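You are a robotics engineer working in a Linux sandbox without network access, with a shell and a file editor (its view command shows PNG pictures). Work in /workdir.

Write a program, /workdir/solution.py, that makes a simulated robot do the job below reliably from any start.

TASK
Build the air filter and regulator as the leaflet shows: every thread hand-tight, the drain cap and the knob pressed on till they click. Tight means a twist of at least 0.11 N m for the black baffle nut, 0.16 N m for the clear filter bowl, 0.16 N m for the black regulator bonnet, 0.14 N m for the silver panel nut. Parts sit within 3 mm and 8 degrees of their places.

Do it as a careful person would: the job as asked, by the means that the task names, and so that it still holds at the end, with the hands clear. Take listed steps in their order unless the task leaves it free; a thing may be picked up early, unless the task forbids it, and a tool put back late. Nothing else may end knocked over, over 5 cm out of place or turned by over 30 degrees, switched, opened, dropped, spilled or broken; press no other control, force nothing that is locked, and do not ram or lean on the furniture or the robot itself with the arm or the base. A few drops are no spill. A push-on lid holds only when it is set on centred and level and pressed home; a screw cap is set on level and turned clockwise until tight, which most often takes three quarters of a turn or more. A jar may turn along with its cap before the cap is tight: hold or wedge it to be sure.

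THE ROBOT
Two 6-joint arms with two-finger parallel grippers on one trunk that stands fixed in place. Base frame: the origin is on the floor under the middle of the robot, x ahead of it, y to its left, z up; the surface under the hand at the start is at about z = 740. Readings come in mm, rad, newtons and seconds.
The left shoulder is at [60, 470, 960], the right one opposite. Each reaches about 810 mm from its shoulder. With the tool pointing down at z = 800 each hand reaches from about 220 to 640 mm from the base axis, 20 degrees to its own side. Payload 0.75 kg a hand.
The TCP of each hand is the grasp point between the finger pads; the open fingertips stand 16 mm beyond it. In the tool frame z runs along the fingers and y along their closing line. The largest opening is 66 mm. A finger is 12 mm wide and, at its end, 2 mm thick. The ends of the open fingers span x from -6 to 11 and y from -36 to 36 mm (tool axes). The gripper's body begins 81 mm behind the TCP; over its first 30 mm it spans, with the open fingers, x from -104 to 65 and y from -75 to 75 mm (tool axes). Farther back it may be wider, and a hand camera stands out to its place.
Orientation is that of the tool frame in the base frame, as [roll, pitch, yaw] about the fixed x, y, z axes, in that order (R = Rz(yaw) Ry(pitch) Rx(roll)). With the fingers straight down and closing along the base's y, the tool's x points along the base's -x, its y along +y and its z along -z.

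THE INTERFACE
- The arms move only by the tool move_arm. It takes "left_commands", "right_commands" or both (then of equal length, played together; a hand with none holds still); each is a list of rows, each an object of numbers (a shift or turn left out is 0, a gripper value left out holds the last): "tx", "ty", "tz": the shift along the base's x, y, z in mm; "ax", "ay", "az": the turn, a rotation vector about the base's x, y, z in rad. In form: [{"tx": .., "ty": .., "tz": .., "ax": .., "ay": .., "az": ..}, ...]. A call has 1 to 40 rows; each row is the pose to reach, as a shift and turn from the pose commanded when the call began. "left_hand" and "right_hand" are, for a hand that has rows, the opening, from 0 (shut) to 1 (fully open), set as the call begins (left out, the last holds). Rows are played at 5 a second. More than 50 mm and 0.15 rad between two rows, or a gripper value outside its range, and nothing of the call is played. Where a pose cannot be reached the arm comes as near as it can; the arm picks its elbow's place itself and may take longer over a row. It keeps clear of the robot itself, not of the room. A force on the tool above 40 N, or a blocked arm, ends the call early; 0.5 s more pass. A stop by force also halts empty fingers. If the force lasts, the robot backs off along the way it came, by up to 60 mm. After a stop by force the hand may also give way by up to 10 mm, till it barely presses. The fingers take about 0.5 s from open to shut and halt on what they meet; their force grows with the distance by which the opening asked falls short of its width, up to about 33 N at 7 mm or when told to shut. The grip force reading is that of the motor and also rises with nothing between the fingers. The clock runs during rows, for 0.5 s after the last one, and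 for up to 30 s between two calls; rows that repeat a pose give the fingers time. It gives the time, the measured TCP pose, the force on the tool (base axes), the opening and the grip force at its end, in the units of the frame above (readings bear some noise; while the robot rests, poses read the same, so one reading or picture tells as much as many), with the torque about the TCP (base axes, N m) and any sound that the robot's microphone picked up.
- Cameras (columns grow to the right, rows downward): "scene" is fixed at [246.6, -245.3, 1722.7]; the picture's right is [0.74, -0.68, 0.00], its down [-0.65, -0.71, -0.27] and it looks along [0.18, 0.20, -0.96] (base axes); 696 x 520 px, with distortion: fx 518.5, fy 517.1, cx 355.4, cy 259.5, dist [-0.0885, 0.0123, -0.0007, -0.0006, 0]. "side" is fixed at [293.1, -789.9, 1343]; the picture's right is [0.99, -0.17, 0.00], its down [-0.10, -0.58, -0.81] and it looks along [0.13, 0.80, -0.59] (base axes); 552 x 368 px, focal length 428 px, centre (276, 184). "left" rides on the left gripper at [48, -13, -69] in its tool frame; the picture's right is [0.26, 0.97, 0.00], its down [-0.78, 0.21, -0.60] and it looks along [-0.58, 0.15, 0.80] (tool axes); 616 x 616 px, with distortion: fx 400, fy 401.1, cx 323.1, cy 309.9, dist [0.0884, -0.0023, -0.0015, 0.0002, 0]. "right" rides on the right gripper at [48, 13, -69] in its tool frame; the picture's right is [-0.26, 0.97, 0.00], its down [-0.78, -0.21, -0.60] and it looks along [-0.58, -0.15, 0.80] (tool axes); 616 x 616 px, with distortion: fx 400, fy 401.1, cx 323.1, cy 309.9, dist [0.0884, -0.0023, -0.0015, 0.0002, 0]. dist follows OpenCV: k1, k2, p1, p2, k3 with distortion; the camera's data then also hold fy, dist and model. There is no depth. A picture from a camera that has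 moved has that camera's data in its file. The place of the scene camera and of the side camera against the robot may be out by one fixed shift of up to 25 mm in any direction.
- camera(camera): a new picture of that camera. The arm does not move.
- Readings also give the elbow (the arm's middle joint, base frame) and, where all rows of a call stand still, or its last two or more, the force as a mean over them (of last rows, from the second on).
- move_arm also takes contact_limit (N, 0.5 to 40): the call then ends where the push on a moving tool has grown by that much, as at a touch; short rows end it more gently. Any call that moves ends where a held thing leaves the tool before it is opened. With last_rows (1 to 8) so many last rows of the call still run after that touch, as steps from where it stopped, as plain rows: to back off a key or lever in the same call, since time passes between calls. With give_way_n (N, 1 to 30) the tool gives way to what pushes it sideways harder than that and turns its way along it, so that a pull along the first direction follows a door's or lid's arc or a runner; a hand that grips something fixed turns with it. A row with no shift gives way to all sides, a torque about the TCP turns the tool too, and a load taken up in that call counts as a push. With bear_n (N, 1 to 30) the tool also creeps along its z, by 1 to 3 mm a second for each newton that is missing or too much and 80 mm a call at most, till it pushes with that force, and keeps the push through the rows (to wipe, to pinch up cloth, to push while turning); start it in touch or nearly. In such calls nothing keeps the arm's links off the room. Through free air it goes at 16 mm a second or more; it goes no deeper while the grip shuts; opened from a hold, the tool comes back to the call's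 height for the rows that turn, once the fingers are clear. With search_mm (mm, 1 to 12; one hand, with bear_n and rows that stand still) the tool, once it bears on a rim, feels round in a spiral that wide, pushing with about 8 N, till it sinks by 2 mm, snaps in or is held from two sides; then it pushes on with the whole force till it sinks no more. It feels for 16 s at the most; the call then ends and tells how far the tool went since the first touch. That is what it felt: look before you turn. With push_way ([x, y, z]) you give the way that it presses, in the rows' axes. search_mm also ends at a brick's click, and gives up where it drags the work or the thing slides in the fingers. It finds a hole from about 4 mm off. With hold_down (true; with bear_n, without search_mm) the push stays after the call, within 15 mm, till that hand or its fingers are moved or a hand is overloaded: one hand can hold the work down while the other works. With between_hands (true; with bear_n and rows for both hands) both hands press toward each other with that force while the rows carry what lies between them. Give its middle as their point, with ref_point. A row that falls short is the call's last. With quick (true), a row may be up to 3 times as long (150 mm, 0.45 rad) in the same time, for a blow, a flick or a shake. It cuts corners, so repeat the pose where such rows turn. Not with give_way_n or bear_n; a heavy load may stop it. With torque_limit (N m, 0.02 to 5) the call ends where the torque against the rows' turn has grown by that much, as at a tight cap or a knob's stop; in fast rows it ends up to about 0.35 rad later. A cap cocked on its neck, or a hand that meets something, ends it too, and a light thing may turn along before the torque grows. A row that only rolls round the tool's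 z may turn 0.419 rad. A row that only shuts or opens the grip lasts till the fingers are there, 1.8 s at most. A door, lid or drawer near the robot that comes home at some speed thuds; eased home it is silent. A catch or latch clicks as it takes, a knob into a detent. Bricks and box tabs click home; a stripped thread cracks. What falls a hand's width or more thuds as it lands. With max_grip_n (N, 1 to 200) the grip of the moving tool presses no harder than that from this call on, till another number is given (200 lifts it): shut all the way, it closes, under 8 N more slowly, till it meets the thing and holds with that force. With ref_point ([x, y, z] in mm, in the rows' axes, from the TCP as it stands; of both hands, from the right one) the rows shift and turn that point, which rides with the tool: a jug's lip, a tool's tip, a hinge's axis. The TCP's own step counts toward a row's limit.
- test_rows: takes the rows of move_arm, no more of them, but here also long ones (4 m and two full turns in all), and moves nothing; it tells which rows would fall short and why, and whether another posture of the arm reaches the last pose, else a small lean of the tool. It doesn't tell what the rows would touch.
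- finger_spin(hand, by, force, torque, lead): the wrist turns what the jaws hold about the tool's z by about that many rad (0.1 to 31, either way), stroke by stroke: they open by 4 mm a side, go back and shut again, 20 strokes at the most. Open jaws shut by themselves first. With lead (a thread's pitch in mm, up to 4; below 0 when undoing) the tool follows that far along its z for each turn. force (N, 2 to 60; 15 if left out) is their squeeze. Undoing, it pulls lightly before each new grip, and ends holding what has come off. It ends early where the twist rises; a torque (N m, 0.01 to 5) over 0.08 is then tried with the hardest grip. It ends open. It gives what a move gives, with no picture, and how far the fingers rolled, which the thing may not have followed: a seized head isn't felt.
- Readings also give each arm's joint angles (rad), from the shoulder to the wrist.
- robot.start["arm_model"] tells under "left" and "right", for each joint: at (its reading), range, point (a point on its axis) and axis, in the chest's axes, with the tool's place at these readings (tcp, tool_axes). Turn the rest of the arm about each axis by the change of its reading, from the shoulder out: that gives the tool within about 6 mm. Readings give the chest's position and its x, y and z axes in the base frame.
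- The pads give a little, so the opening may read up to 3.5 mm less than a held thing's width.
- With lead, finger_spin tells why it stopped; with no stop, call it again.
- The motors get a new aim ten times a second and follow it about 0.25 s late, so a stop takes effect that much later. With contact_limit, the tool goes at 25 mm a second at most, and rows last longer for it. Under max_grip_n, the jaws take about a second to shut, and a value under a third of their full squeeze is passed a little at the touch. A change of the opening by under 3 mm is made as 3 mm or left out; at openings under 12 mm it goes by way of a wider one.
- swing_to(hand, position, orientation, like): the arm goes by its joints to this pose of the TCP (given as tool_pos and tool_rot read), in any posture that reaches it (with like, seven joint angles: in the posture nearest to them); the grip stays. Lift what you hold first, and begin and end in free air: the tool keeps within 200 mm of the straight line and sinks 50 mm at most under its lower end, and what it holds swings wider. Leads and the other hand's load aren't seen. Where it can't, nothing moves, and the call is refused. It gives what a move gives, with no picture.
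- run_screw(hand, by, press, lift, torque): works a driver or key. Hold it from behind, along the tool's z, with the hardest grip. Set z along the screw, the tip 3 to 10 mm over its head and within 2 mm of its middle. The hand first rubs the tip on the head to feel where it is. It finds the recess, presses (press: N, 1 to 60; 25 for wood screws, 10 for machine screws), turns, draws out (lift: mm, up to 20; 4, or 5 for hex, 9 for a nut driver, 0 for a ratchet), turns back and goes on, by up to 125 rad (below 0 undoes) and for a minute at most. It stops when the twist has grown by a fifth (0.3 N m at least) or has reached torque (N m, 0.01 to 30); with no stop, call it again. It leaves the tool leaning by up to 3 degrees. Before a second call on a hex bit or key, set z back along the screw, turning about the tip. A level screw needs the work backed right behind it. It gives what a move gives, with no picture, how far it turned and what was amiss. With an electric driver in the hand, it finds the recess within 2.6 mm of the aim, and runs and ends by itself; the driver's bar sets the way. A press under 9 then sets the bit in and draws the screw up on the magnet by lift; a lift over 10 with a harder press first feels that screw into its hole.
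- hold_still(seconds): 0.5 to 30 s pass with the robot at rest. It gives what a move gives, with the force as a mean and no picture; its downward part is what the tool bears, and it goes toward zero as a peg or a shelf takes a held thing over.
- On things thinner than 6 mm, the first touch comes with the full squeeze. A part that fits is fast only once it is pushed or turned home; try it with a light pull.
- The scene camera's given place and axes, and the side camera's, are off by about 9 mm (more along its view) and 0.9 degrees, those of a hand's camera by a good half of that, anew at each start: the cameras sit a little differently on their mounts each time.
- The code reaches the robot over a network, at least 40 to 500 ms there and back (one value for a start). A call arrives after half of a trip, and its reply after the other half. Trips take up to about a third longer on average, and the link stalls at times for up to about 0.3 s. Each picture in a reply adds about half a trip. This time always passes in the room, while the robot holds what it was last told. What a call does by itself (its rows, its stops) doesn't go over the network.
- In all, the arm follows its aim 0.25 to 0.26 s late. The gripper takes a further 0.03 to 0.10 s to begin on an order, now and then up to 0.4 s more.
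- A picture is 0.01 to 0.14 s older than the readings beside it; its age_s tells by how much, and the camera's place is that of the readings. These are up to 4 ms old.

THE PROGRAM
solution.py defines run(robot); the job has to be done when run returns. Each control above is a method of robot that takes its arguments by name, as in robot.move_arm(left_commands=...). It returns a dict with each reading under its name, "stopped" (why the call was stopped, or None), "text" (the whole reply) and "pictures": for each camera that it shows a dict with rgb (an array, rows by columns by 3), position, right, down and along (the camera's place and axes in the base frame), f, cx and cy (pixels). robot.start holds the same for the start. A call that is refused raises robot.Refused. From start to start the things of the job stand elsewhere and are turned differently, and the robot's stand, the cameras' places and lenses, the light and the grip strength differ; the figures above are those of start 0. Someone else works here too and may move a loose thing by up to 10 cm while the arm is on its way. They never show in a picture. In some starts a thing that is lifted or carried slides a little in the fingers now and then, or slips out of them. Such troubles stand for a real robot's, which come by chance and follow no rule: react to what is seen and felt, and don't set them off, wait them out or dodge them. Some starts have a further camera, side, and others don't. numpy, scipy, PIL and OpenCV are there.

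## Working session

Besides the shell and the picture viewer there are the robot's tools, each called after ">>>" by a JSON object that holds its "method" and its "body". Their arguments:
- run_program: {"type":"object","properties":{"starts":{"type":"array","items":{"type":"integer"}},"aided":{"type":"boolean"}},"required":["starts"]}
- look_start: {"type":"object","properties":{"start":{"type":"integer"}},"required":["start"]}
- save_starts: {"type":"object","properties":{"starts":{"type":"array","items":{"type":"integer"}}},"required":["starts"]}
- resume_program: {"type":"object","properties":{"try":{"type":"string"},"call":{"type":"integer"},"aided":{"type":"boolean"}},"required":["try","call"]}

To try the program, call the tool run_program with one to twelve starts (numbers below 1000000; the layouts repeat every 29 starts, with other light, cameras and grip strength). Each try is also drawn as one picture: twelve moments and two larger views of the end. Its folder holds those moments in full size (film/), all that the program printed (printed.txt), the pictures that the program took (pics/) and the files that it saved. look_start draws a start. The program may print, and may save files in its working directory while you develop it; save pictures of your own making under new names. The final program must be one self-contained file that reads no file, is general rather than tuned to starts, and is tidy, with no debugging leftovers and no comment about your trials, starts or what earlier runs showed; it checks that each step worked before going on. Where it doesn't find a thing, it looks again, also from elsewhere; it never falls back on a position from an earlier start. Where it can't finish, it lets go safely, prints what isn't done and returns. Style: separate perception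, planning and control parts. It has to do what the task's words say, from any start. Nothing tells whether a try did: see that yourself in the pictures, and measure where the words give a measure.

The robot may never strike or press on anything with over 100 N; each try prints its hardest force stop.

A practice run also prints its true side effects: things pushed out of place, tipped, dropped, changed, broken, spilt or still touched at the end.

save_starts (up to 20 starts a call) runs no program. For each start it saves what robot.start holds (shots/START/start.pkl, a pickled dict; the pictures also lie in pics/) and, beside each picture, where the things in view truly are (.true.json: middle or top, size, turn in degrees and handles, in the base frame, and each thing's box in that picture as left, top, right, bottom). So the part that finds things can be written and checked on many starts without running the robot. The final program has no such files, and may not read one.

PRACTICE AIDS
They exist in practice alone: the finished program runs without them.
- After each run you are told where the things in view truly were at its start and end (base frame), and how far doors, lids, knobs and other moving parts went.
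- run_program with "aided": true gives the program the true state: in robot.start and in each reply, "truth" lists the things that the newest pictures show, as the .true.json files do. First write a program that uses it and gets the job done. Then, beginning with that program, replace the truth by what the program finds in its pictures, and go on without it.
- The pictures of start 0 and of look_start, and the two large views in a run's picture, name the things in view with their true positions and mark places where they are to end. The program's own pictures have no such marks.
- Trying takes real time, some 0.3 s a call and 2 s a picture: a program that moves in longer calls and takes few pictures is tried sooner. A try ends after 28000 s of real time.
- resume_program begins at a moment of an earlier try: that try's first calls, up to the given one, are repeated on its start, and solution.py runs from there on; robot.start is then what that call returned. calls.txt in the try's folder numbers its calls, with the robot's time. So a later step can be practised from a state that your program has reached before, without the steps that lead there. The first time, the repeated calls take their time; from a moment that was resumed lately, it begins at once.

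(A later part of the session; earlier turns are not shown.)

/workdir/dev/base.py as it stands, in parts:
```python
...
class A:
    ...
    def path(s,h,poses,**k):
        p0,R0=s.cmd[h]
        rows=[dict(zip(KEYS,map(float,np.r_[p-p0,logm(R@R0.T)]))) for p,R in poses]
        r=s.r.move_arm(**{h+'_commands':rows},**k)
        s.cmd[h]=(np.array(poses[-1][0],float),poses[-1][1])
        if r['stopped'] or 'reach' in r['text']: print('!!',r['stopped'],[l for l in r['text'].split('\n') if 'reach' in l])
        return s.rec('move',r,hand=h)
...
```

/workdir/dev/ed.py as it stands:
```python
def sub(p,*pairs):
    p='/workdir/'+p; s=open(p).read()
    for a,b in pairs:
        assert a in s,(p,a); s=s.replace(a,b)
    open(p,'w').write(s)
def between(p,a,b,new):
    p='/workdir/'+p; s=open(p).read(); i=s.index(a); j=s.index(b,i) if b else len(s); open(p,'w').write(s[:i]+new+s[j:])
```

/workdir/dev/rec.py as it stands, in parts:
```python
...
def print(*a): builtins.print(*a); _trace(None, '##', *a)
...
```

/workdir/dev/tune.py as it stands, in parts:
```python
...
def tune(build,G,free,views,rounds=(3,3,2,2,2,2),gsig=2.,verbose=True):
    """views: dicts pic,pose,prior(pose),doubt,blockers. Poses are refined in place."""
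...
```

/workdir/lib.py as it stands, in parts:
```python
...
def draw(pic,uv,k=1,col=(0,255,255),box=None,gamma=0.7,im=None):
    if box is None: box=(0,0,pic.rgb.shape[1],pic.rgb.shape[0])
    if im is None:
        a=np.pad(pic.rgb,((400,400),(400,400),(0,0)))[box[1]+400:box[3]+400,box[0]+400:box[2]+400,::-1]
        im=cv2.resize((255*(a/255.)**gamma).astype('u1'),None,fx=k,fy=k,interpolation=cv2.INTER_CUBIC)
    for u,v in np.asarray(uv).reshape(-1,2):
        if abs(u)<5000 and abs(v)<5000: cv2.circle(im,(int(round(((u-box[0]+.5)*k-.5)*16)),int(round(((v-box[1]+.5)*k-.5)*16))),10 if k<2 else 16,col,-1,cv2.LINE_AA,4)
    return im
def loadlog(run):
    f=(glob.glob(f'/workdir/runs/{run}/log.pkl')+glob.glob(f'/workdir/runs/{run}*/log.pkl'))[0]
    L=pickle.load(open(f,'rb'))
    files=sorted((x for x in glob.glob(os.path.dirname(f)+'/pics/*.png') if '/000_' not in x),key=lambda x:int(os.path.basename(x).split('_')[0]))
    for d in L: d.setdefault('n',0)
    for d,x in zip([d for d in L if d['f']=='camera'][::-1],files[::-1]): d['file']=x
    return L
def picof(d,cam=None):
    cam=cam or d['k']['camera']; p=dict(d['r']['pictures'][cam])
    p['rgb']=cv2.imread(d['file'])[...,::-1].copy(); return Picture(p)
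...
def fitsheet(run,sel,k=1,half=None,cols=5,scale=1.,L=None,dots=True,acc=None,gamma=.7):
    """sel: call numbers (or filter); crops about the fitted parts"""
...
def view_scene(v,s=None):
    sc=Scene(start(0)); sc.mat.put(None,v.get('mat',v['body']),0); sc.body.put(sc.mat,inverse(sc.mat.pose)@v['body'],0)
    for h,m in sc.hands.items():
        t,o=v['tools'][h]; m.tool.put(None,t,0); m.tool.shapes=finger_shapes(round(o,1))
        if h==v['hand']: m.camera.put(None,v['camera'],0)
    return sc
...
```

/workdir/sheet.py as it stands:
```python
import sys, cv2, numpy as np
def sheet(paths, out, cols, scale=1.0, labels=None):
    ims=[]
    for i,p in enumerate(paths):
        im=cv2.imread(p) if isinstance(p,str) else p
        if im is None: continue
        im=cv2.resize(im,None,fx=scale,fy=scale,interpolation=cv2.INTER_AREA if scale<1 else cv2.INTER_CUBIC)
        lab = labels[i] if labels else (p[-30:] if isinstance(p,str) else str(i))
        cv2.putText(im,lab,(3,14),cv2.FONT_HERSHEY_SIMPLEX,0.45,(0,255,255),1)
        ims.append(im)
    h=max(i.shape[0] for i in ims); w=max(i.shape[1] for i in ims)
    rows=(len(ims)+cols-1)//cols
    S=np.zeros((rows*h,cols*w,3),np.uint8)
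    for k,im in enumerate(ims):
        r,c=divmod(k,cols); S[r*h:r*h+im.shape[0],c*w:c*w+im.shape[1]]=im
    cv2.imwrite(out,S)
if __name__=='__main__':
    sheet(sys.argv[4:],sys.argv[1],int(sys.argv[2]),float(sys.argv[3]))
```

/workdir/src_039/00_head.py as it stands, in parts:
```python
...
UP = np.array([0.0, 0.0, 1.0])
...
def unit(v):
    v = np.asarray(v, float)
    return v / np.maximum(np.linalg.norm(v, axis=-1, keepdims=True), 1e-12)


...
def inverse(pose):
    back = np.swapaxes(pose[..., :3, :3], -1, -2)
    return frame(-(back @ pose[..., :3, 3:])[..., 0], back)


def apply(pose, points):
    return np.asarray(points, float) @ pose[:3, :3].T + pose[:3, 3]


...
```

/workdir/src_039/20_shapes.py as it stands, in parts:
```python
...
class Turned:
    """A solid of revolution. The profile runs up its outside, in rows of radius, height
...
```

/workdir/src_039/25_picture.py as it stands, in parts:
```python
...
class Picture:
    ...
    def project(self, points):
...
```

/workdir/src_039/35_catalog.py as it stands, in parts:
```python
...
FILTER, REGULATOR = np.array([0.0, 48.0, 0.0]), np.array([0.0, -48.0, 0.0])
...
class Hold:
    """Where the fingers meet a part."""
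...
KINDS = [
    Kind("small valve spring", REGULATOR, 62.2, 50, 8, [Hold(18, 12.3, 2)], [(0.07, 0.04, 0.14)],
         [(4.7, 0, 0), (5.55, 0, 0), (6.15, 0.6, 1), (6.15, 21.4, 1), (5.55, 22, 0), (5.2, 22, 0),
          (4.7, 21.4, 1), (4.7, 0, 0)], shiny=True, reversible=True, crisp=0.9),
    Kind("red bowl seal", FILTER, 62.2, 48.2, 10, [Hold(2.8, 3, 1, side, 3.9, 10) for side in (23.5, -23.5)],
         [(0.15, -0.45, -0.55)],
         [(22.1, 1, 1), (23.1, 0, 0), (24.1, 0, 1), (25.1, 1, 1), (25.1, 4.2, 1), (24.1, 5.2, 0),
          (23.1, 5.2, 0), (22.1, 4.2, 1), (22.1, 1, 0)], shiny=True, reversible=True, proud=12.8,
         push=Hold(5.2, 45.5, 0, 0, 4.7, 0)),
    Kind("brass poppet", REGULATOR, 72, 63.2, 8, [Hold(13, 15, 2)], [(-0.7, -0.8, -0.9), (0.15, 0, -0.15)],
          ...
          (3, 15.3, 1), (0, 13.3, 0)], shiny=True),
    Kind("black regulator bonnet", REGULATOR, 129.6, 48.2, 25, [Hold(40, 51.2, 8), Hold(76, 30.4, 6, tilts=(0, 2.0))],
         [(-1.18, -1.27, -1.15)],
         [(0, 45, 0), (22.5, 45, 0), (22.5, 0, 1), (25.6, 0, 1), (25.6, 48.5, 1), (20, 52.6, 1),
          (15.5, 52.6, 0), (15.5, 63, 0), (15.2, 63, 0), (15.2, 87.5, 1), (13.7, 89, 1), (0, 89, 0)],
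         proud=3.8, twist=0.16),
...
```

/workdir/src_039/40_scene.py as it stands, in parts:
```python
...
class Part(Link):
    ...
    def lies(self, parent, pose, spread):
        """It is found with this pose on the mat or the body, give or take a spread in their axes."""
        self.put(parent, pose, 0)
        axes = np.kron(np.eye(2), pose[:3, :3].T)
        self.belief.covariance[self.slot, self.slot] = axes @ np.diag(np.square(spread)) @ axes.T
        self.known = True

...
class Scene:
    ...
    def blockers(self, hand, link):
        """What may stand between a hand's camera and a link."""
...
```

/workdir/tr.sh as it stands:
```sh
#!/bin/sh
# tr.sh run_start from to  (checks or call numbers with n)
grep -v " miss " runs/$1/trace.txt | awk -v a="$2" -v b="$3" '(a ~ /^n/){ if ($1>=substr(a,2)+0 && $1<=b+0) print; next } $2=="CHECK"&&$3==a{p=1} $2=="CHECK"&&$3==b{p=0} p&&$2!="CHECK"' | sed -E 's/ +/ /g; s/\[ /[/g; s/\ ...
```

View /workdir/v/a.png

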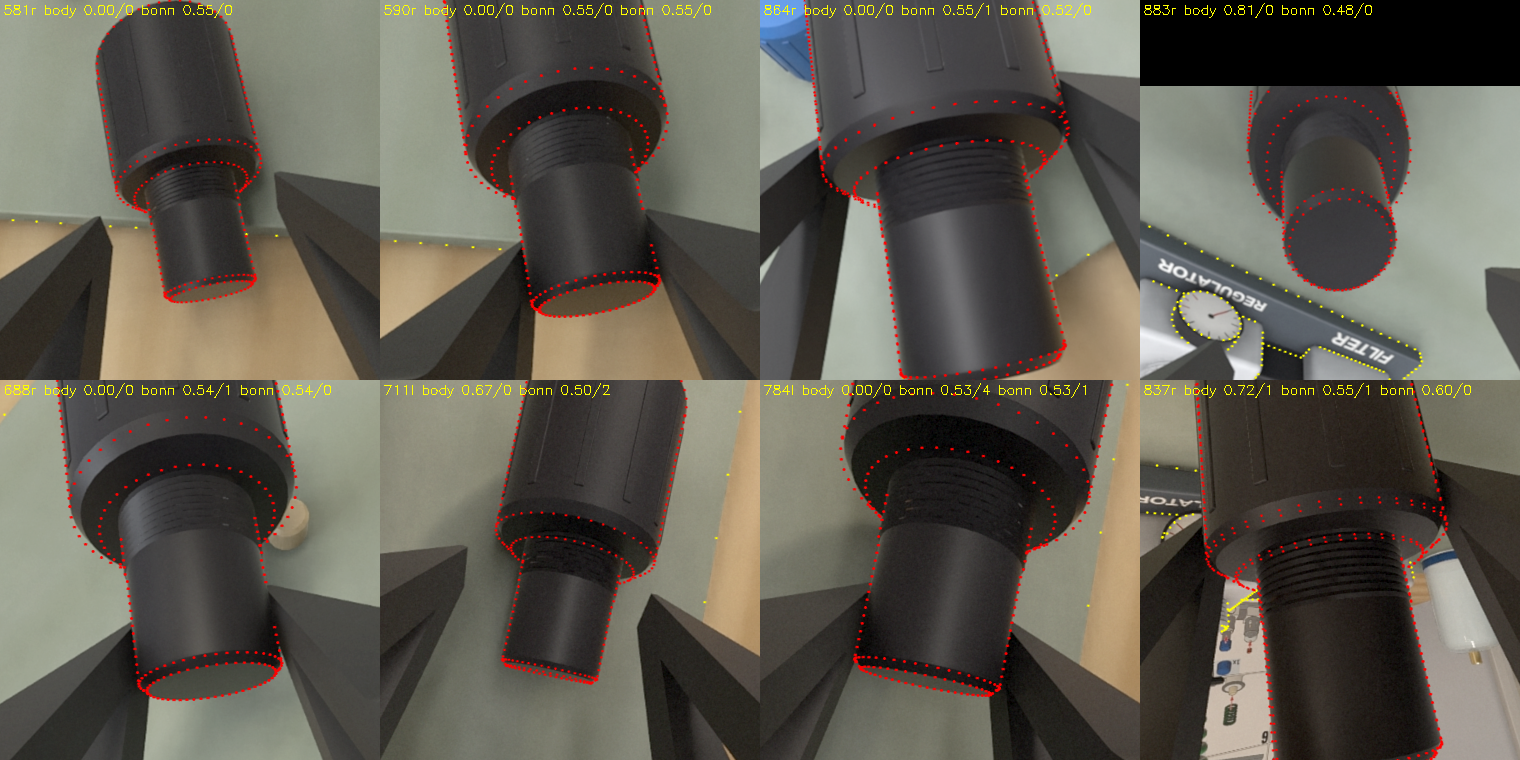

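```bash
cd /workdir && cat > dev/sup.py <<'EOF'
exec(open('lib.py').read())
def all_fits(pat):
    R={}
    for run in sorted(glob.glob('runs/'+pat)):
        L=loadlog(os.path.basename(run)); last={}
        for d in L:
            if d['f']!='camera': continue
            last[d['k']['camera']]=d
            for f in d['fits']:
                if f['support']: f['d']=last[f['hand']]; f['run']=run[5:]; R.setdefault(f['name'],[]).append(f)
            d['r'].pop('truth',None)
    return R
EOF
python3 - <<'EOF'
exec(open('dev/sup.py').read())
R=all_fits('039*')
for k,F in R.items(): print('%-24s'%k,len(F),np.percentile([f['support'] for f in F],[1,3,10,30,50,90]))
EOF
cat dev/tune.py
```

```text
body                     1976 [0.57 0.66 0.76 0.83 0.86 0.92]
mat                      1132 [0.69 0.76 0.84 0.92 0.95 0.99]
small valve spring       191 [0.43 0.52 0.66 0.76 0.79 0.87]
red bowl seal            146 [0.4  0.5  0.57 0.64 0.69 0.79]
brass poppet             160 [0.36 0.47 0.62 0.69 0.72 0.81]
white swirl vane         114 [0.65 0.67 0.69 0.72 0.76 0.86]
white valve seat         116 [0.66 0.71 0.75 0.8  0.82 0.87]
bronze filter element    114 [0.74 0.76 0.78 0.83 0.85 0.9 ]
black diaphragm          155 [0.55 0.57 0.6  0.69 0.73 0.81]
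black baffle nut         228 [0.6  0.61 0.63 0.66 0.69 0.77]
green main spring        158 [0.69 0.73 0.8  0.85 0.91 1.02]
steel spring button      152 [0.58 0.63 0.7  0.78 0.82 0.88]
black regulator bonnet   255 [0.46 0.47 0.52 0.56 0.58 0.65]
clear filter bowl        211 [0.39 0.59 0.63 0.68 0.72 0.8 ]
silver panel nut         186 [0.47 0.63 0.68 0.76 0.8  0.87]
black bowl guard         124 [0.69 0.71 0.75 0.81 0.83 0.9 ]
blue adjusting knob      125 [0.76 0.77 0.78 0.81 0.83 0.88]
orange drain cap         129 [0.75 0.77 0.78 0.82 0.84 0.9 ]
from lib import *
def tune(build,G,free,views,rounds=(3,3,2,2,2,2),gsig=2.,verbose=True):
    """views: dicts pic,pose,prior(pose),doubt,blockers. Poses are refined in place."""
    G0=dict(G); ns=lambda G:type('g',(),G)
    for reach in rounds:
        S=build(ns(G)); Sd=[build(ns({**G,k:G[k]+1e-5})) for k in free]
        H=np.eye(len(free))/gsig**2; b=np.array([(G0[k]-G[k])/gsig**2 for k in free]); back=[]; sup=[]; sw=[]
        for v in views:
            f=EdgeFit(v['pic'],S,v['blockers']); pose=v['pose']; eye=inverse(pose)[:3,3]; gap=4*np.linalg.norm(eye)/v['pic'].focal[0]
            full=lambda S:np.vstack([s.outline(eye,gap) for s in S]); O=full(S)
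            ok=~f.blocked(apply(pose,O[:,0]))
            for s in S: ok&=~s.hides(O[:,0]+.25*O[:,2],eye)
            px,n,mo=f.linearised(O[ok],pose); off,cl=v['pic'].nearest_edges(px,n,reach)
            Jx=np.einsum('nkp,np->nk',mo,n); Jg=[]
            for s in Sd:
                O2=full(s); Jg.append((((O2[ok,0]-O[ok,0])@pose[:3,:3].T)*Jx[:,:3]).sum(1)/1e-5 if len(O2)==len(O) else np.zeros(len(px)))
            Jg=np.array(Jg).reshape(len(free),len(px)).T; w=cl/(1+(4*off/reach)**2)/.5
            Pi=np.linalg.inv(v['doubt']+1e-10*np.eye(6)); Hx=np.linalg.inv(Jx.T@(Jx*w[:,None])+Pi); bx=Jx.T@(w*off)-Pi@difference(pose,v['prior']); C=Jx.T@(Jg*w[:,None])
            H+=Jg.T@(Jg*w[:,None])-C.T@Hx@C; b=b+Jg.T@(w*off)-C.T@Hx@bx; back.append((Hx,bx,C))
            sup.append(np.mean(np.minimum(2.5*cl,1)*np.exp(-(off/1.2)**2))); v.update(px=px,off=off,cl=cl,O=O[ok],n=n)
        dg=np.linalg.solve(H,b) if free else np.zeros(0)
        for k,d in zip(free,dg): G[k]+=d
        for v,(Hx,bx,C) in zip(views,back): v['pose']=nudged(v['pose'],Hx@(bx-C@dg))
    if verbose: print({k:round(float(G[k]),2) for k in free}); print('support',np.array(sup))
    return np.array(sup)
def show(v,k=1,box=None,gamma=.7):
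    good=(abs(v['off'])<.9)&(v['cl']>.2)
    im=draw(v['pic'],v['px'][good],k,(0,255,0),box,gamma); return draw(v['pic'],v['px'][~good],k,(0,0,255),box,gamma,im)
```

```bash
cd /workdir && cat > dev/tune2.py <<'EOF'
exec(open('dev/sup.py').read()); exec(open('dev/tune.py').read().replace('from lib import *',''))
def views_of(R,i,count=40,least=.5):
    F=[f for f in R[KINDS[i].name] if f['support']>least and len(f['px'])>70]; V=[]
    for f in F[::max(len(F)//count,1)]:
        sc=view_scene(dict(hand=f['hand'],camera=f['camera'],body=f['body'],mat=f['mat'],tools=f['tools']))
        for p,T in zip(sc.parts,f['parts']):
            if T is not None: p.lies(sc.body,inverse(f['body'])@T.astype(float),np.ones(6)*.01)
        V.append(dict(pic=picof(f['d']),pose=f['pose'],prior=f['pose'],doubt=f['doubt']+np.diag(np.repeat([.3,.004],3)**2),blockers=sc.blockers(f['hand'],sc.parts[i]),f=f))
    return V
def rings(V,prof):
    O=np.vstack([v['O'][:,0] for v in V]); S=np.concatenate([np.minimum(2.5*v['cl'],1)*np.exp(-(v['off']/1.2)**2) for v in V]); rest=np.ones(len(O),bool); out=[]
    for r,z,s in prof:
        m=(abs(np.hypot(O[:,0],O[:,1])-r)<.06)&(abs(O[:,2]-z)<.06); rest&=~m
        if s and m.any(): out.append('(%.1f,%.1f) %.2f/%d'%(r,z,S[m].mean(),m.sum()/len(V)))
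    print(' '.join(out),'sides %.2f/%d'%(S[rest].mean(),rest.sum()/len(V)),'all %.2f'%S.mean())
EOF
python3 - <<'EOF'
exec(open('dev/tune2.py').read())
R=all_fits('039*'); ims=[]
for i in (1,2,3,6,7,10,11):
    V=views_of(R,i,25); k=KINDS[i]; tune(lambda g:[k.shape],{},[],V,(2,),verbose=False); print(k.name); rings(V,k.profile)
    if i in(1,10):
        V.sort(key=lambda v:abs(unit(v['pose'][:3,3])@v['pose'][:3,2])+np.linalg.norm(v['pose'][:3,3])/600)
        for v in V[:3]:
            c=v['pic'].project(apply(v['pose'],UP*k.height*.55)).astype(int); ims.append(draw(v['pic'],[],2,box=(c[0]-125,c[1]-100,c[0]+125,c[1]+100),gamma=.5))
sheet(ims,'v/a.png',3,1.,['']*6)
EOF
```

```text
red bowl seal
(22.1,1.0) 0.60/16 (24.1,0.0) 0.56/13 (25.1,1.0) 0.67/21 (25.1,4.2) 0.71/30 (22.1,4.2) 0.86/28 sides 0.87/4 all 0.71
brass poppet
(3.9,0.0) 0.33/6 (7.5,8.5) 0.72/18 (7.5,15.0) 0.86/19 (7.5,17.2) 0.73/32 (2.4,17.2) 0.62/6 (2.4,29.4) 0.78/11 sides 0.69/30 all 0.71
white swirl vane
(16.6,0.0) 0.80/17 (16.6,11.8) 0.76/42 (15.1,11.8) 0.83/46 (8.9,11.8) 0.67/43 (3.6,11.8) 0.76/18 sides 0.72/14 all 0.75
black diaphragm
(19.4,0.0) 0.72/23 (19.4,1.5) 0.74/41 (15.0,1.5) 0.39/23 (15.0,3.0) 0.82/38 (6.9,3.0) 0.69/13 (6.9,12.6) 0.72/20 (5.5,14.0) 0.61/18 sides 0.83/16 all 0.70
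black baffle nut
(17.1,0.0) 0.86/23 (17.1,2.5) 0.55/33 (11.1,2.5) 0.45/22 (11.1,14.5) 0.76/38 (3.3,14.5) 0.86/15 sides 0.75/19 all 0.69
black regulator bonnet
(25.6,0.0) 0.79/14 (25.6,48.5) 0.24/28 (20.0,52.6) 0.19/21 (15.2,87.5) 0.45/23 (13.7,89.0) 0.77/32 sides 0.75/86 all 0.59
clear filter bowl
(25.1,0.0) 0.80/14 (25.1,7.4) 0.73/17 (4.5,85.7) 0.76/8 (4.5,95.0) 0.73/10 (3.5,96.0) 0.74/11 (1.5,96.0) 0.72/8 sides 0.65/79 all 0.70
```

View /workdir/v/a.png

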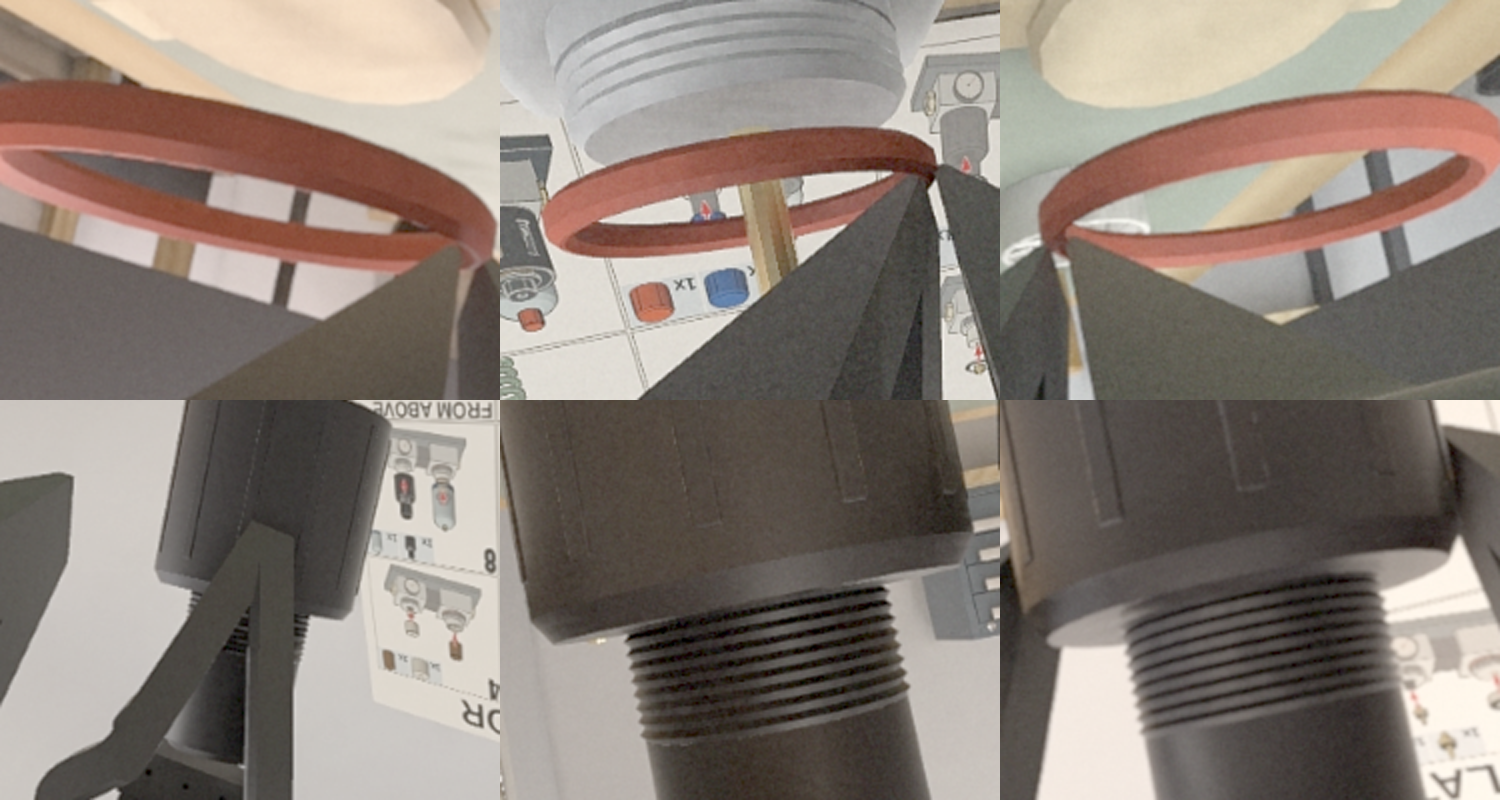

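```bash
cd /workdir && python3 - <<'EOF'
exec(open('dev/tune2.py').read())
R=all_fits('039*')
V=views_of(R,10,70,.45)
prof=lambda g:[(0,45,0),(22.5,45,0),(22.5,0,1),(g.R,0,1),(g.R,g.z1,1),(g.r2,g.z2,1),(g.rt,g.z2,0),(g.rt,g.z3,1),(g.rn,g.z3,0),(g.rn,g.z4,1),(g.r5,g.H,1),(0,g.H,0)]
G=dict(R=25.6,z1=46,r2=22.6,z2=49,rt=15.5,z3=63,rn=15.2,z4=87.5,r5=13.7,H=89)
tune(lambda g:[Turned(prof(g))],G,[k for k in G if k!='H'],V,(4,4,3,3,2,2,2),verbose=False); print({k:round(float(v),2) for k,v in G.items()}); rings(V,prof(type('g',(),G)))
V=views_of(R,1,70,.45)
prof=lambda g:[(g.ri,g.z1,1),(g.a,0,1),(g.b,0,1),(g.ro,g.z1,1),(g.ro,g.z2,1),(g.b,g.H,1),(g.a,g.H,1),(g.ri,g.z2,1),(g.ri,g.z1,0)]
G=dict(ri=22.1,a=23.3,b=23.9,ro=25.1,z1=1,z2=4.2,H=5.2)
tune(lambda g:[Turned(prof(g))],G,[k for k in G if k!='ro'],V,(3,3,2,2,2),verbose=False); print({k:round(float(v),2) for k,v in G.items()}); rings(V,prof(type('g',(),G)))
EOF
for s in 3 9 0; do echo == $s; sh tr.sh 039_start$s 1 2 | sed -n '/ on /,$p' | W=110 cut -c1-115; done
```

```text
{'R': 25.85, 'z1': 46.06, 'r2': 23.85, 'z2': 49.1, 'rt': 15.51, 'z3': 62.13, 'rn': 15.38, 'z4': 87.0, 'r5': 13.89, 'H': 89.0}
(22.5,0.0) 0.24/0 (25.8,0.0) 0.86/14 (25.8,46.1) 0.75/25 (23.8,49.1) 0.77/29 (15.5,62.1) 0.70/21 (15.4,87.0) 0.75/25 (13.9,89.0) 0.85/33 sides 0.76/88 all 0.77
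{'ri': 22.15, 'a': 23.49, 'b': 23.65, 'ro': 25.1, 'z1': 0.86, 'z2': 3.85, 'H': 5.14}
(22.1,0.9) 0.54/15 (23.5,0.0) 0.77/18 (23.7,0.0) 0.82/19 (25.1,0.9) 0.64/21 (25.1,3.9) 0.81/29 (23.7,5.1) 0.72/39 (23.5,5.1) 0.79/39 (22.1,3.9) 0.84/26 sides 0.92/4 all 0.75
== 3
129 on True [-0. 0.3 60. -0. -0.5] TRUE [1, 2, 60] y-35 t0
140 push [1. 2.2 5.6] [0.1, 1.4, 7.5]
141 push [0.9 1.9 5. ] [7.2, 7.9, 12.4]
142 push [0.9 1.8 4.9] [9.3, 8.9, 12.6]
146 pressed right h5/w46/r0 t15 s40 c0 1 [0.3 0.1 51. 3.6 3.6] TRUE [1, 1, 52] y-35 t10
146 ## Setback, bowl seal: it did not go home
155 examined bowl seal True [-0. -0.3 53.2 6.3 6.4] TRUE [1, 1, 52] y-35 t10
164 push [0.5 0.2 4.8] [-7.2, -6.1, 7.8]
165 push [1.6 1.3 3.9] [6.2, 5.2, 13.8]
166 push [1.5 1.2 3.5] [8.3, 7.3, 13.8]
170 pressed right h5/w46/r0 t15 s40 c0 1 [0. -0.2 47.2 -1.2 -0.3] TRUE [1, 1, 47] y-35 t0
== 9
157 on True [-0.2 -1.2 59.9 -0.2 -0.4] TRUE [-0, 3, 59] y-105 t2
168 push [1.1 -2.1 6.8] [2.7, -1.4, 8]
169 push [1.4 -2.4 6.4] [6, -4, 11.4]
170 push [1.2 -2.1 6.3] [5.5, -5.5, 13.7]
174 pressed left h5/w46/r0 t20 s310 c0 1 [0.2 -0.4 52.7 3.5 -4.3] TRUE [-1, 4, 54] y-107 t15
174 ## Setback, bowl seal: it did not go home
183 examined bowl seal True [0.1 -0.4 55.8 5.6 -7.7] TRUE [-0, 4, 54] y-107 t15
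191 push [1.2 -1.4 5.9] [2.5, -1, 4.9]
192 push [1.8 -2.2 5.3] [-5, 5.2, 8.9]
193 push [1.7 -2.1 5.2] [11.7, -10.8, 11.7]
197 pressed left h5/w46/r0 t20 s310 c0 1 [0.2 -0.4 53.8 5.7 -4.9] TRUE [-0, 4, 54] y-107 t15
197 ## Setback, bowl seal: it did not go home
204 examined bowl seal True [0.2 -0.2 57. 5. -3.7] TRUE [-0, 4, 54] y-107 t15
214 push [1.7 -1.2 6. ] [0.8, 0, 8.1]
215 push [2.5 -1.9 5.5] [9.1, -7.7, 14.6]
216 push [2.2 -1.7 5.5] [12.6, -12.6, 12.1]
220 pressed left h5/w46/r0 t20 s310 c0 1 [0.2 -0.3 52.6 3.1 -4.5] TRUE [-0, 4, 54] y-107 t15
220 ## Setback, bowl seal: it did not go home
227 examined bowl seal True [0.2 -0.3 57.3 5.2 -3.4] TRUE [-0, 4, 54] y-107 t15
235 push [1.8 -1.5 6.2] [1.7, -2.7, 7.7]
236 push [2. -1.6 5.8] [10.8, -11.9, 12.6]
237 push [1.9 -1.5 5.8] [13.7, -13.3, 13.1]
241 pressed left h5/w46/r0 t20 s310 c0 1 [0.2 -0.4 53.2 3.4 -3.1] TRUE [-0, 4, 54] y-108 t15
241 ## Setback, bowl seal: it did not go home
248 examined bowl seal True [0.1 -0.2 55.2 6.5 -8.5] TRUE [-0, 4, 54] y-108 t15
259 push [-0. -2.1 6.2] [3.1, -2.6, 8.1]
260 push [0.5 -2.5 5.7] [6.9, -5.1, 13.2]
261 push [0.3 -2.4 5.7] [11.1, -11.1, 14.5]
265 pressed left h5/w46/r0 t20 s310 c0 1 [-0. 0.1 47.2 -0.9 0.8] TRUE [-1, 5, 47] y-107 t0
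== 0
100 on True [-0.3 0.1 59.8 -0.2 -0.6] TRUE [-4, -2, 60] y-131 t1
111 push [-1.3 0.1 1.9] [-6.2, -5.3, 5.2]
112 push [-1.1 -0. 0.2] [-0.9, -1.8, 7.2]
113 push [-1. -0. 0.1] [-10.5, -10.1, 10.8]
117 pressed right h5/w46/r0 t25 s50 c0 1 [-0.1 0.3 48.5 -0.8 -0.2] TRUE [-4, -1, 47] y-131 t0
```

```bash
cd /workdir && for s in 0 3 4 6 9 13 20 22; do echo == $s; awk '$2=="CHECK"&&$3=="on1"{p=1} p&&$2!="CHECK"{print} $2=="pressed"{exit}' runs/039_start$s/trace.txt | tail -5 | sed -E 's/ +/ /g; s/\[ /[/g' | cut -c1-110 | sed -n '1p;2p;5p' | tr '\n' ' '; echo; done; for s in 0 3 4 6 13 20 22; do echo == $s;  sh tr.sh 039_start$s on14 zz | grep -E "push|pressed" | awk '$2=="push"{n++; l=$0} $2=="pressed"{print n, l, $3,$5,$6,$9,$10,$11; n=0}'; done
```

```text
== 0
110 miss right [-0.1 -0.1 -1.2 -0.1 0.1 -0.1] 111 push [-1.3 0.1 1.9] [-6.2, -5.3, 5.2] 117 pressed right h5/w46/r0 t25 s50 c0 1 [-0.1 0.3 48.5 -0.8 -0.2] TRUE [-4.0, -1.0, 47.0] y-131 t0 
== 3
139 miss right [0. 0.4 -0.8 -0. 0.1 0.2] 140 push [1. 2.2 5.6] [0.1, 1.4, 7.5] 146 pressed right h5/w46/r0 t15 s40 c0 1 [0.3 0.1 51. 3.6 3.6] TRUE [1.0, 1.0, 52.0] y-35 t10 
== 4
108 miss left [-0.3 -0.7 -0.1 -0.1 -0.2 0.1] 109 push [0.4 -0.4 4.3] [0.6, 0.6, 6.0] 115 pressed left h5/w46/r0 t15 s310 c0 1 [-0.3 -0.2 47. -0.9 0.1] TRUE [-1.0, 4.0, 47.0] y-109 t0 
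== 6
147 miss left [-1.4 1.4 -2. 0.1 0.4 0.1] 148 push [0.7 0.4 5.2] [1.3, -1.1, 6.6] 154 pressed left h5/w46/r0 t25 s320 c0 1 [-0.1 -0.3 48.1 -0.5 0.3] TRUE [-5.0, -3.0, 47.0] y-135 t0 
== 9
167 miss left [-0.1 0.8 -2. 0.3 0.2 0.1] 168 push [1.1 -2.1 6.8] [2.7, -1.4, 8.0] 174 pressed left h5/w46/r0 t20 s310 c0 1 [0.2 -0.4 52.7 3.5 -4.3] TRUE [-1.0, 4.0, 54.0] y-107 t15 
== 13
105 miss left [0.5 0.5 -0.7 -0.1 -0.1 -0.1] 106 push [0.9 -0. 4.6] [-5.7, 8.1, 5.6] 112 pressed left h5/w46/r0 t20 s310 c0 1 [-0.1 0. 47.1 -0.9 0.6] TRUE [1.0, 5.0, 47.0] y-105 t0 
== 20
122 miss right [-0.6 0.1 -0.4 0.1 0.2 0.1] 123 push [-0.1 0.4 2.5] [-0.5, -1.0, 5.2] 129 pressed right h5/w46/r0 t25 s50 c0 1 [0. 0.2 48.5 -0.4 -0.5] TRUE [-2.0, 1.0, 47.0] y155 t0 
== 22
117 miss right [-0.1 -0.3 -1. -0. 0.1 -0.3] 118 push [0.9 0.1 4.1] [2.7, 3.5, 3.5] 124 pressed right h5/w46/r0 t25 s50 c0 1 [-0.1 0.1 47.8 -0.6 -0.4] TRUE [-1.0, -5.0, 47.0] y-127 t0 
== 0
5 1047 push [0. -0.6 0.4] [1.1, 0.5, 14] right t15 s40 [-0.1 0.1 110.1
6 1106 push [-1. 0.3 0.8] [0.5, 0.3, 16] right t30 s50 [0. 0. 139.1
== 3
6 1088 push [0. -0.4 -0. ] [-1.4, -1.7, 14.4] right t10 s30 [0. 0. 110.4
11 1145 push [-0.7 -0.6 0.5] [-7, -6.7, 16.9] right t20 s40 [0. -0.1 138.7
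== 4
6 1058 push [0. -0.2 -0.3] [7.3, 7.8, 19.9] right t10 s50 [0. 0. 110.3
10 1117 push [-1.2 1.4 0.4] [-8.3, 10.4, 13.1] left t20 s310 [0.2 0.1 139.2
== 6
4 1688 push [-1.1 -0.3 0.6] [3.8, -5.6, 14.8] left t40 s320 [-0.1 -0.2 110.6
5 1747 push [-0.2 1.1 0.8] [8.1, -7.1, 19.7] left t25 s320 [0. 0. 139.2
== 13
5 1040 push [0.3 -0.4 -0.2] [10.9, 7.9, 17.1] right t20 s40 [0.1 -0. 110.6
11 1110 push [-1.2 0.6 0.3] [-6.5, 6.2, 19.6] left t25 s310 [-0. -0.1 139.3
== 20
12 1154 push [-0.7 -1. 0.7] [1.6, 0.1, 20.4] right t10 s40 [-0. 0. 110.2
12 1220 push [-0.8 -1. 1.3] [-5.5, -5.8, 25.7] right t30 s50 [0. 0. 139.2
== 22
6 1085 push [0.3 -0.1 0.2] [2.1, 0.7, 17.3] right t15 s40 [-0. 0.1 110.5
3 1175 push [0.9 0.1 0.9] [3.3, 2.5, 11] right t30 s50 [-0. 0.2 139.4
```

```bash
cd /workdir && python3 - <<'EOF'
exec(open('dev/ed.py').read())
sub('src/35_catalog.py',
("""[(0, 45, 0), (22.5, 45, 0), (22.5, 0, 1), (25.6, 0, 1), (25.6, 48.5, 1), (20, 52.6, 1),
          (15.5, 52.6, 0), (15.5, 63, 0), (15.2, 63, 0), (15.2, 87.5, 1), (13.7, 89, 1), (0, 89, 0)],""",
"""[(0, 45, 0), (22.5, 45, 0), (22.5, 0, 1), (25.85, 0, 1), (25.85, 46.05, 1), (23.85, 49.1, 1),
          (15.5, 49.1, 0), (15.5, 62.1, 1), (15.4, 87, 1), (13.9, 89, 1), (0, 89, 0)],"""),
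("[Hold(40, 51.2, 8), Hold(76, 30.4, 6,","[Hold(40, 51.7, 8), Hold(76, 30.8, 6,"),
("""[(22.1, 1, 1), (23.1, 0, 0), (24.1, 0, 1), (25.1, 1, 1), (25.1, 4.2, 1), (24.1, 5.2, 0),
          (23.1, 5.2, 0), (22.1, 4.2, 1), (22.1, 1, 0)],""",
"""[(22.1, 1.1, 1), (23.6, 0, 1), (25.1, 1.1, 1), (25.1, 4, 1), (23.6, 5.1, 1), (22.1, 4, 1),
          (22.1, 1.1, 0)],"""),
("push=Hold(5.2, 45.5, 0, 0, 4.7, 0)","push=Hold(5.1, 45.5, 0, 0, 3.4, 0)"))
EOF
W=105 sh tr.sh 039_start6 n900 1130 | grep -v -E " down | held "
```

```text
901 turn 16 3.4 [-4, 10, 3, 3, 5] 52.1
910 turn 16 1.8 [2, 6, 2, 4, 6] 52.1
919 turn 23.4 1.3 [5, 17, 3, 6, 7] 51.2
928 turn 23.4 0.9 [0, 7, 1, 6, 5] 52.1
937 turn 23.4 0.8 [3, 6, 2, 7, 5] 51.4
945 turn 23.4 0.6 [10, 8, 5, 30] 51.7
950 turn 23.4 0.6 [34] 51.4
954 tight 2 [-0. -0.1 48.3 -0.1 0. ] TRUE [-5, -5, 48] y-154 t0
954 CHECK 11
957 found bowl 0.41 e6
957 carry bowl True 2 left h58/w50/r14 t25 s320 c0 [50.3 155.8 -1.6 -0.2 0. ]
969 pick left h58/w50/r14 t25 s340 c0 49.4
985 at [0. 0.] [1.1 -0.1 125.5 -0.1 0.1] [0.1 0.1 106.4 -0.2 -0.1]
1001 on True [-0.2 0. 58. 0.1 -0. ] TRUE [-4, -4, 57] y-111 t0
1001 CHECK on11
1001 stroke left h52/w50/r14 t30 s30 c0 20
1014 turn 16 4.7 [3] 49.4
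1019 turn 16 4.7 [9, 4] 48.7
1024 turn 16 3.5 [4] 48.7
1028 turn 16 3.5 [4] 48.7
1033 turn 16 5.5 [4] 48.5
1037 turn 16 5.5 [4] 48.5
1040 ## Setback, bowl: it is no longer on its thread
1047 examined bowl True [2.4 0.3 56.5 0.3 0.1] TRUE [-1, -4, 55] y-90 t0
1047 carry bowl True 2.1 left h58/w50/r14 t30 s320 c0 [2.4 0.3 56.5 0.3 0.1]
1059 pick left h58/w50/r14 t30 s330 c0 48.7
1073 examined bowl False [-0.8 0.9 50.3 0. 0.1] TRUE [-14, 2, 55] y-91 t0
1079 examined bowl True [-2.7 1.5 55.9 -0.2 0.3] TRUE [-8, -1, 55] y-91 t0
1079 carry bowl True 2 left h58/w50/r14 t25 s320 c0 [-2.7 1.5 55.9 -0.2 0.3]
1091 pick left h58/w50/r14 t25 s330 c0 47.5
1094 ## !! 1094 move_arm stopped in row 3 (left hand): the force on the tool passed its limit at 40 N (th
1094 ## Setback, bowl: stopped in row 3 (left hand): the force on the tool passed its limit at 40 N (the 
```

```bash
cd /workdir && python3 - <<'EOF'
exec(open('lib.py').read())
np.set_printoptions(precision=1)
L=loadlog('039_start6')
for d in L:
    if d['f']=='camera' and 995<d['n']<1050:
        T=[t for t in d['r']['truth'] if 'clear' in t['name']]
        print(d['n'],T and (T[0]['centre'],T[0]['yaw']),[(f['hand'][0],f['name'][-4:],round(f['support'] or 0,2),round(f['surprise'] or 0)) for f in d['fits'] if f['name']!='mat'],d['fits'] and apply(d['fits'][-1]['body'],FILTER))
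fitsheet('',lambda d:1000<d['n']<1048,1,None,4,.6,L=L)
EOF
```

```text
996 ([541.0, 83.0, 859.0], -111.0) [('l', 'body', 0.85, 1), ('r', 'body', 0, 0), ('l', 'bowl', 0.74, 0), ('r', 'bowl', 0.78, 1)] [545.4  87.4 754. ]
1000 ([541.0, 83.0, 859.0], -111.0) [] []
1001 ([541.0, 83.0, 859.0], -111.0) [('l', 'body', 0.86, 0), ('r', 'body', 0, 0), ('l', 'bowl', 0.82, 0), ('r', 'bowl', 0.75, 1)] [545.4  87.4 754. ]
1004 ([541.0, 83.0, 859.0], -111.0) [('l', 'body', 0, 0), ('l', 'bowl', 0.31, 5)] [545.4  87.4 754. ]
1022 ([543.0, 84.0, 858.0], 97.0) [('l', 'body', 0.79, 13), ('l', 'bowl', 0.74, 3)] [545.1  88.5 754. ]
1031 ([548.0, 85.0, 858.0], -1.0) [('l', 'body', 0.3, 10), ('l', 'bowl', 0.72, 28)] [545.1  88.6 754. ]
1040 ([554.0, 86.0, 857.0], -90.0) [('l', 'body', 0.16, 2), ('l', 'bowl', 0.37, 2)] [546.6  88.6 754. ]
1046 ([554.0, 86.0, 857.0], -90.0) [] []
1047 ([554.0, 86.0, 857.0], -90.0) [('l', 'body', 0.57, 23), ('r', 'body', 0.76, 43), ('l', 'bowl', 0.76, 19), ('r', 'bowl', 0.76, 10)] [551.5  91.5 754. ]
```

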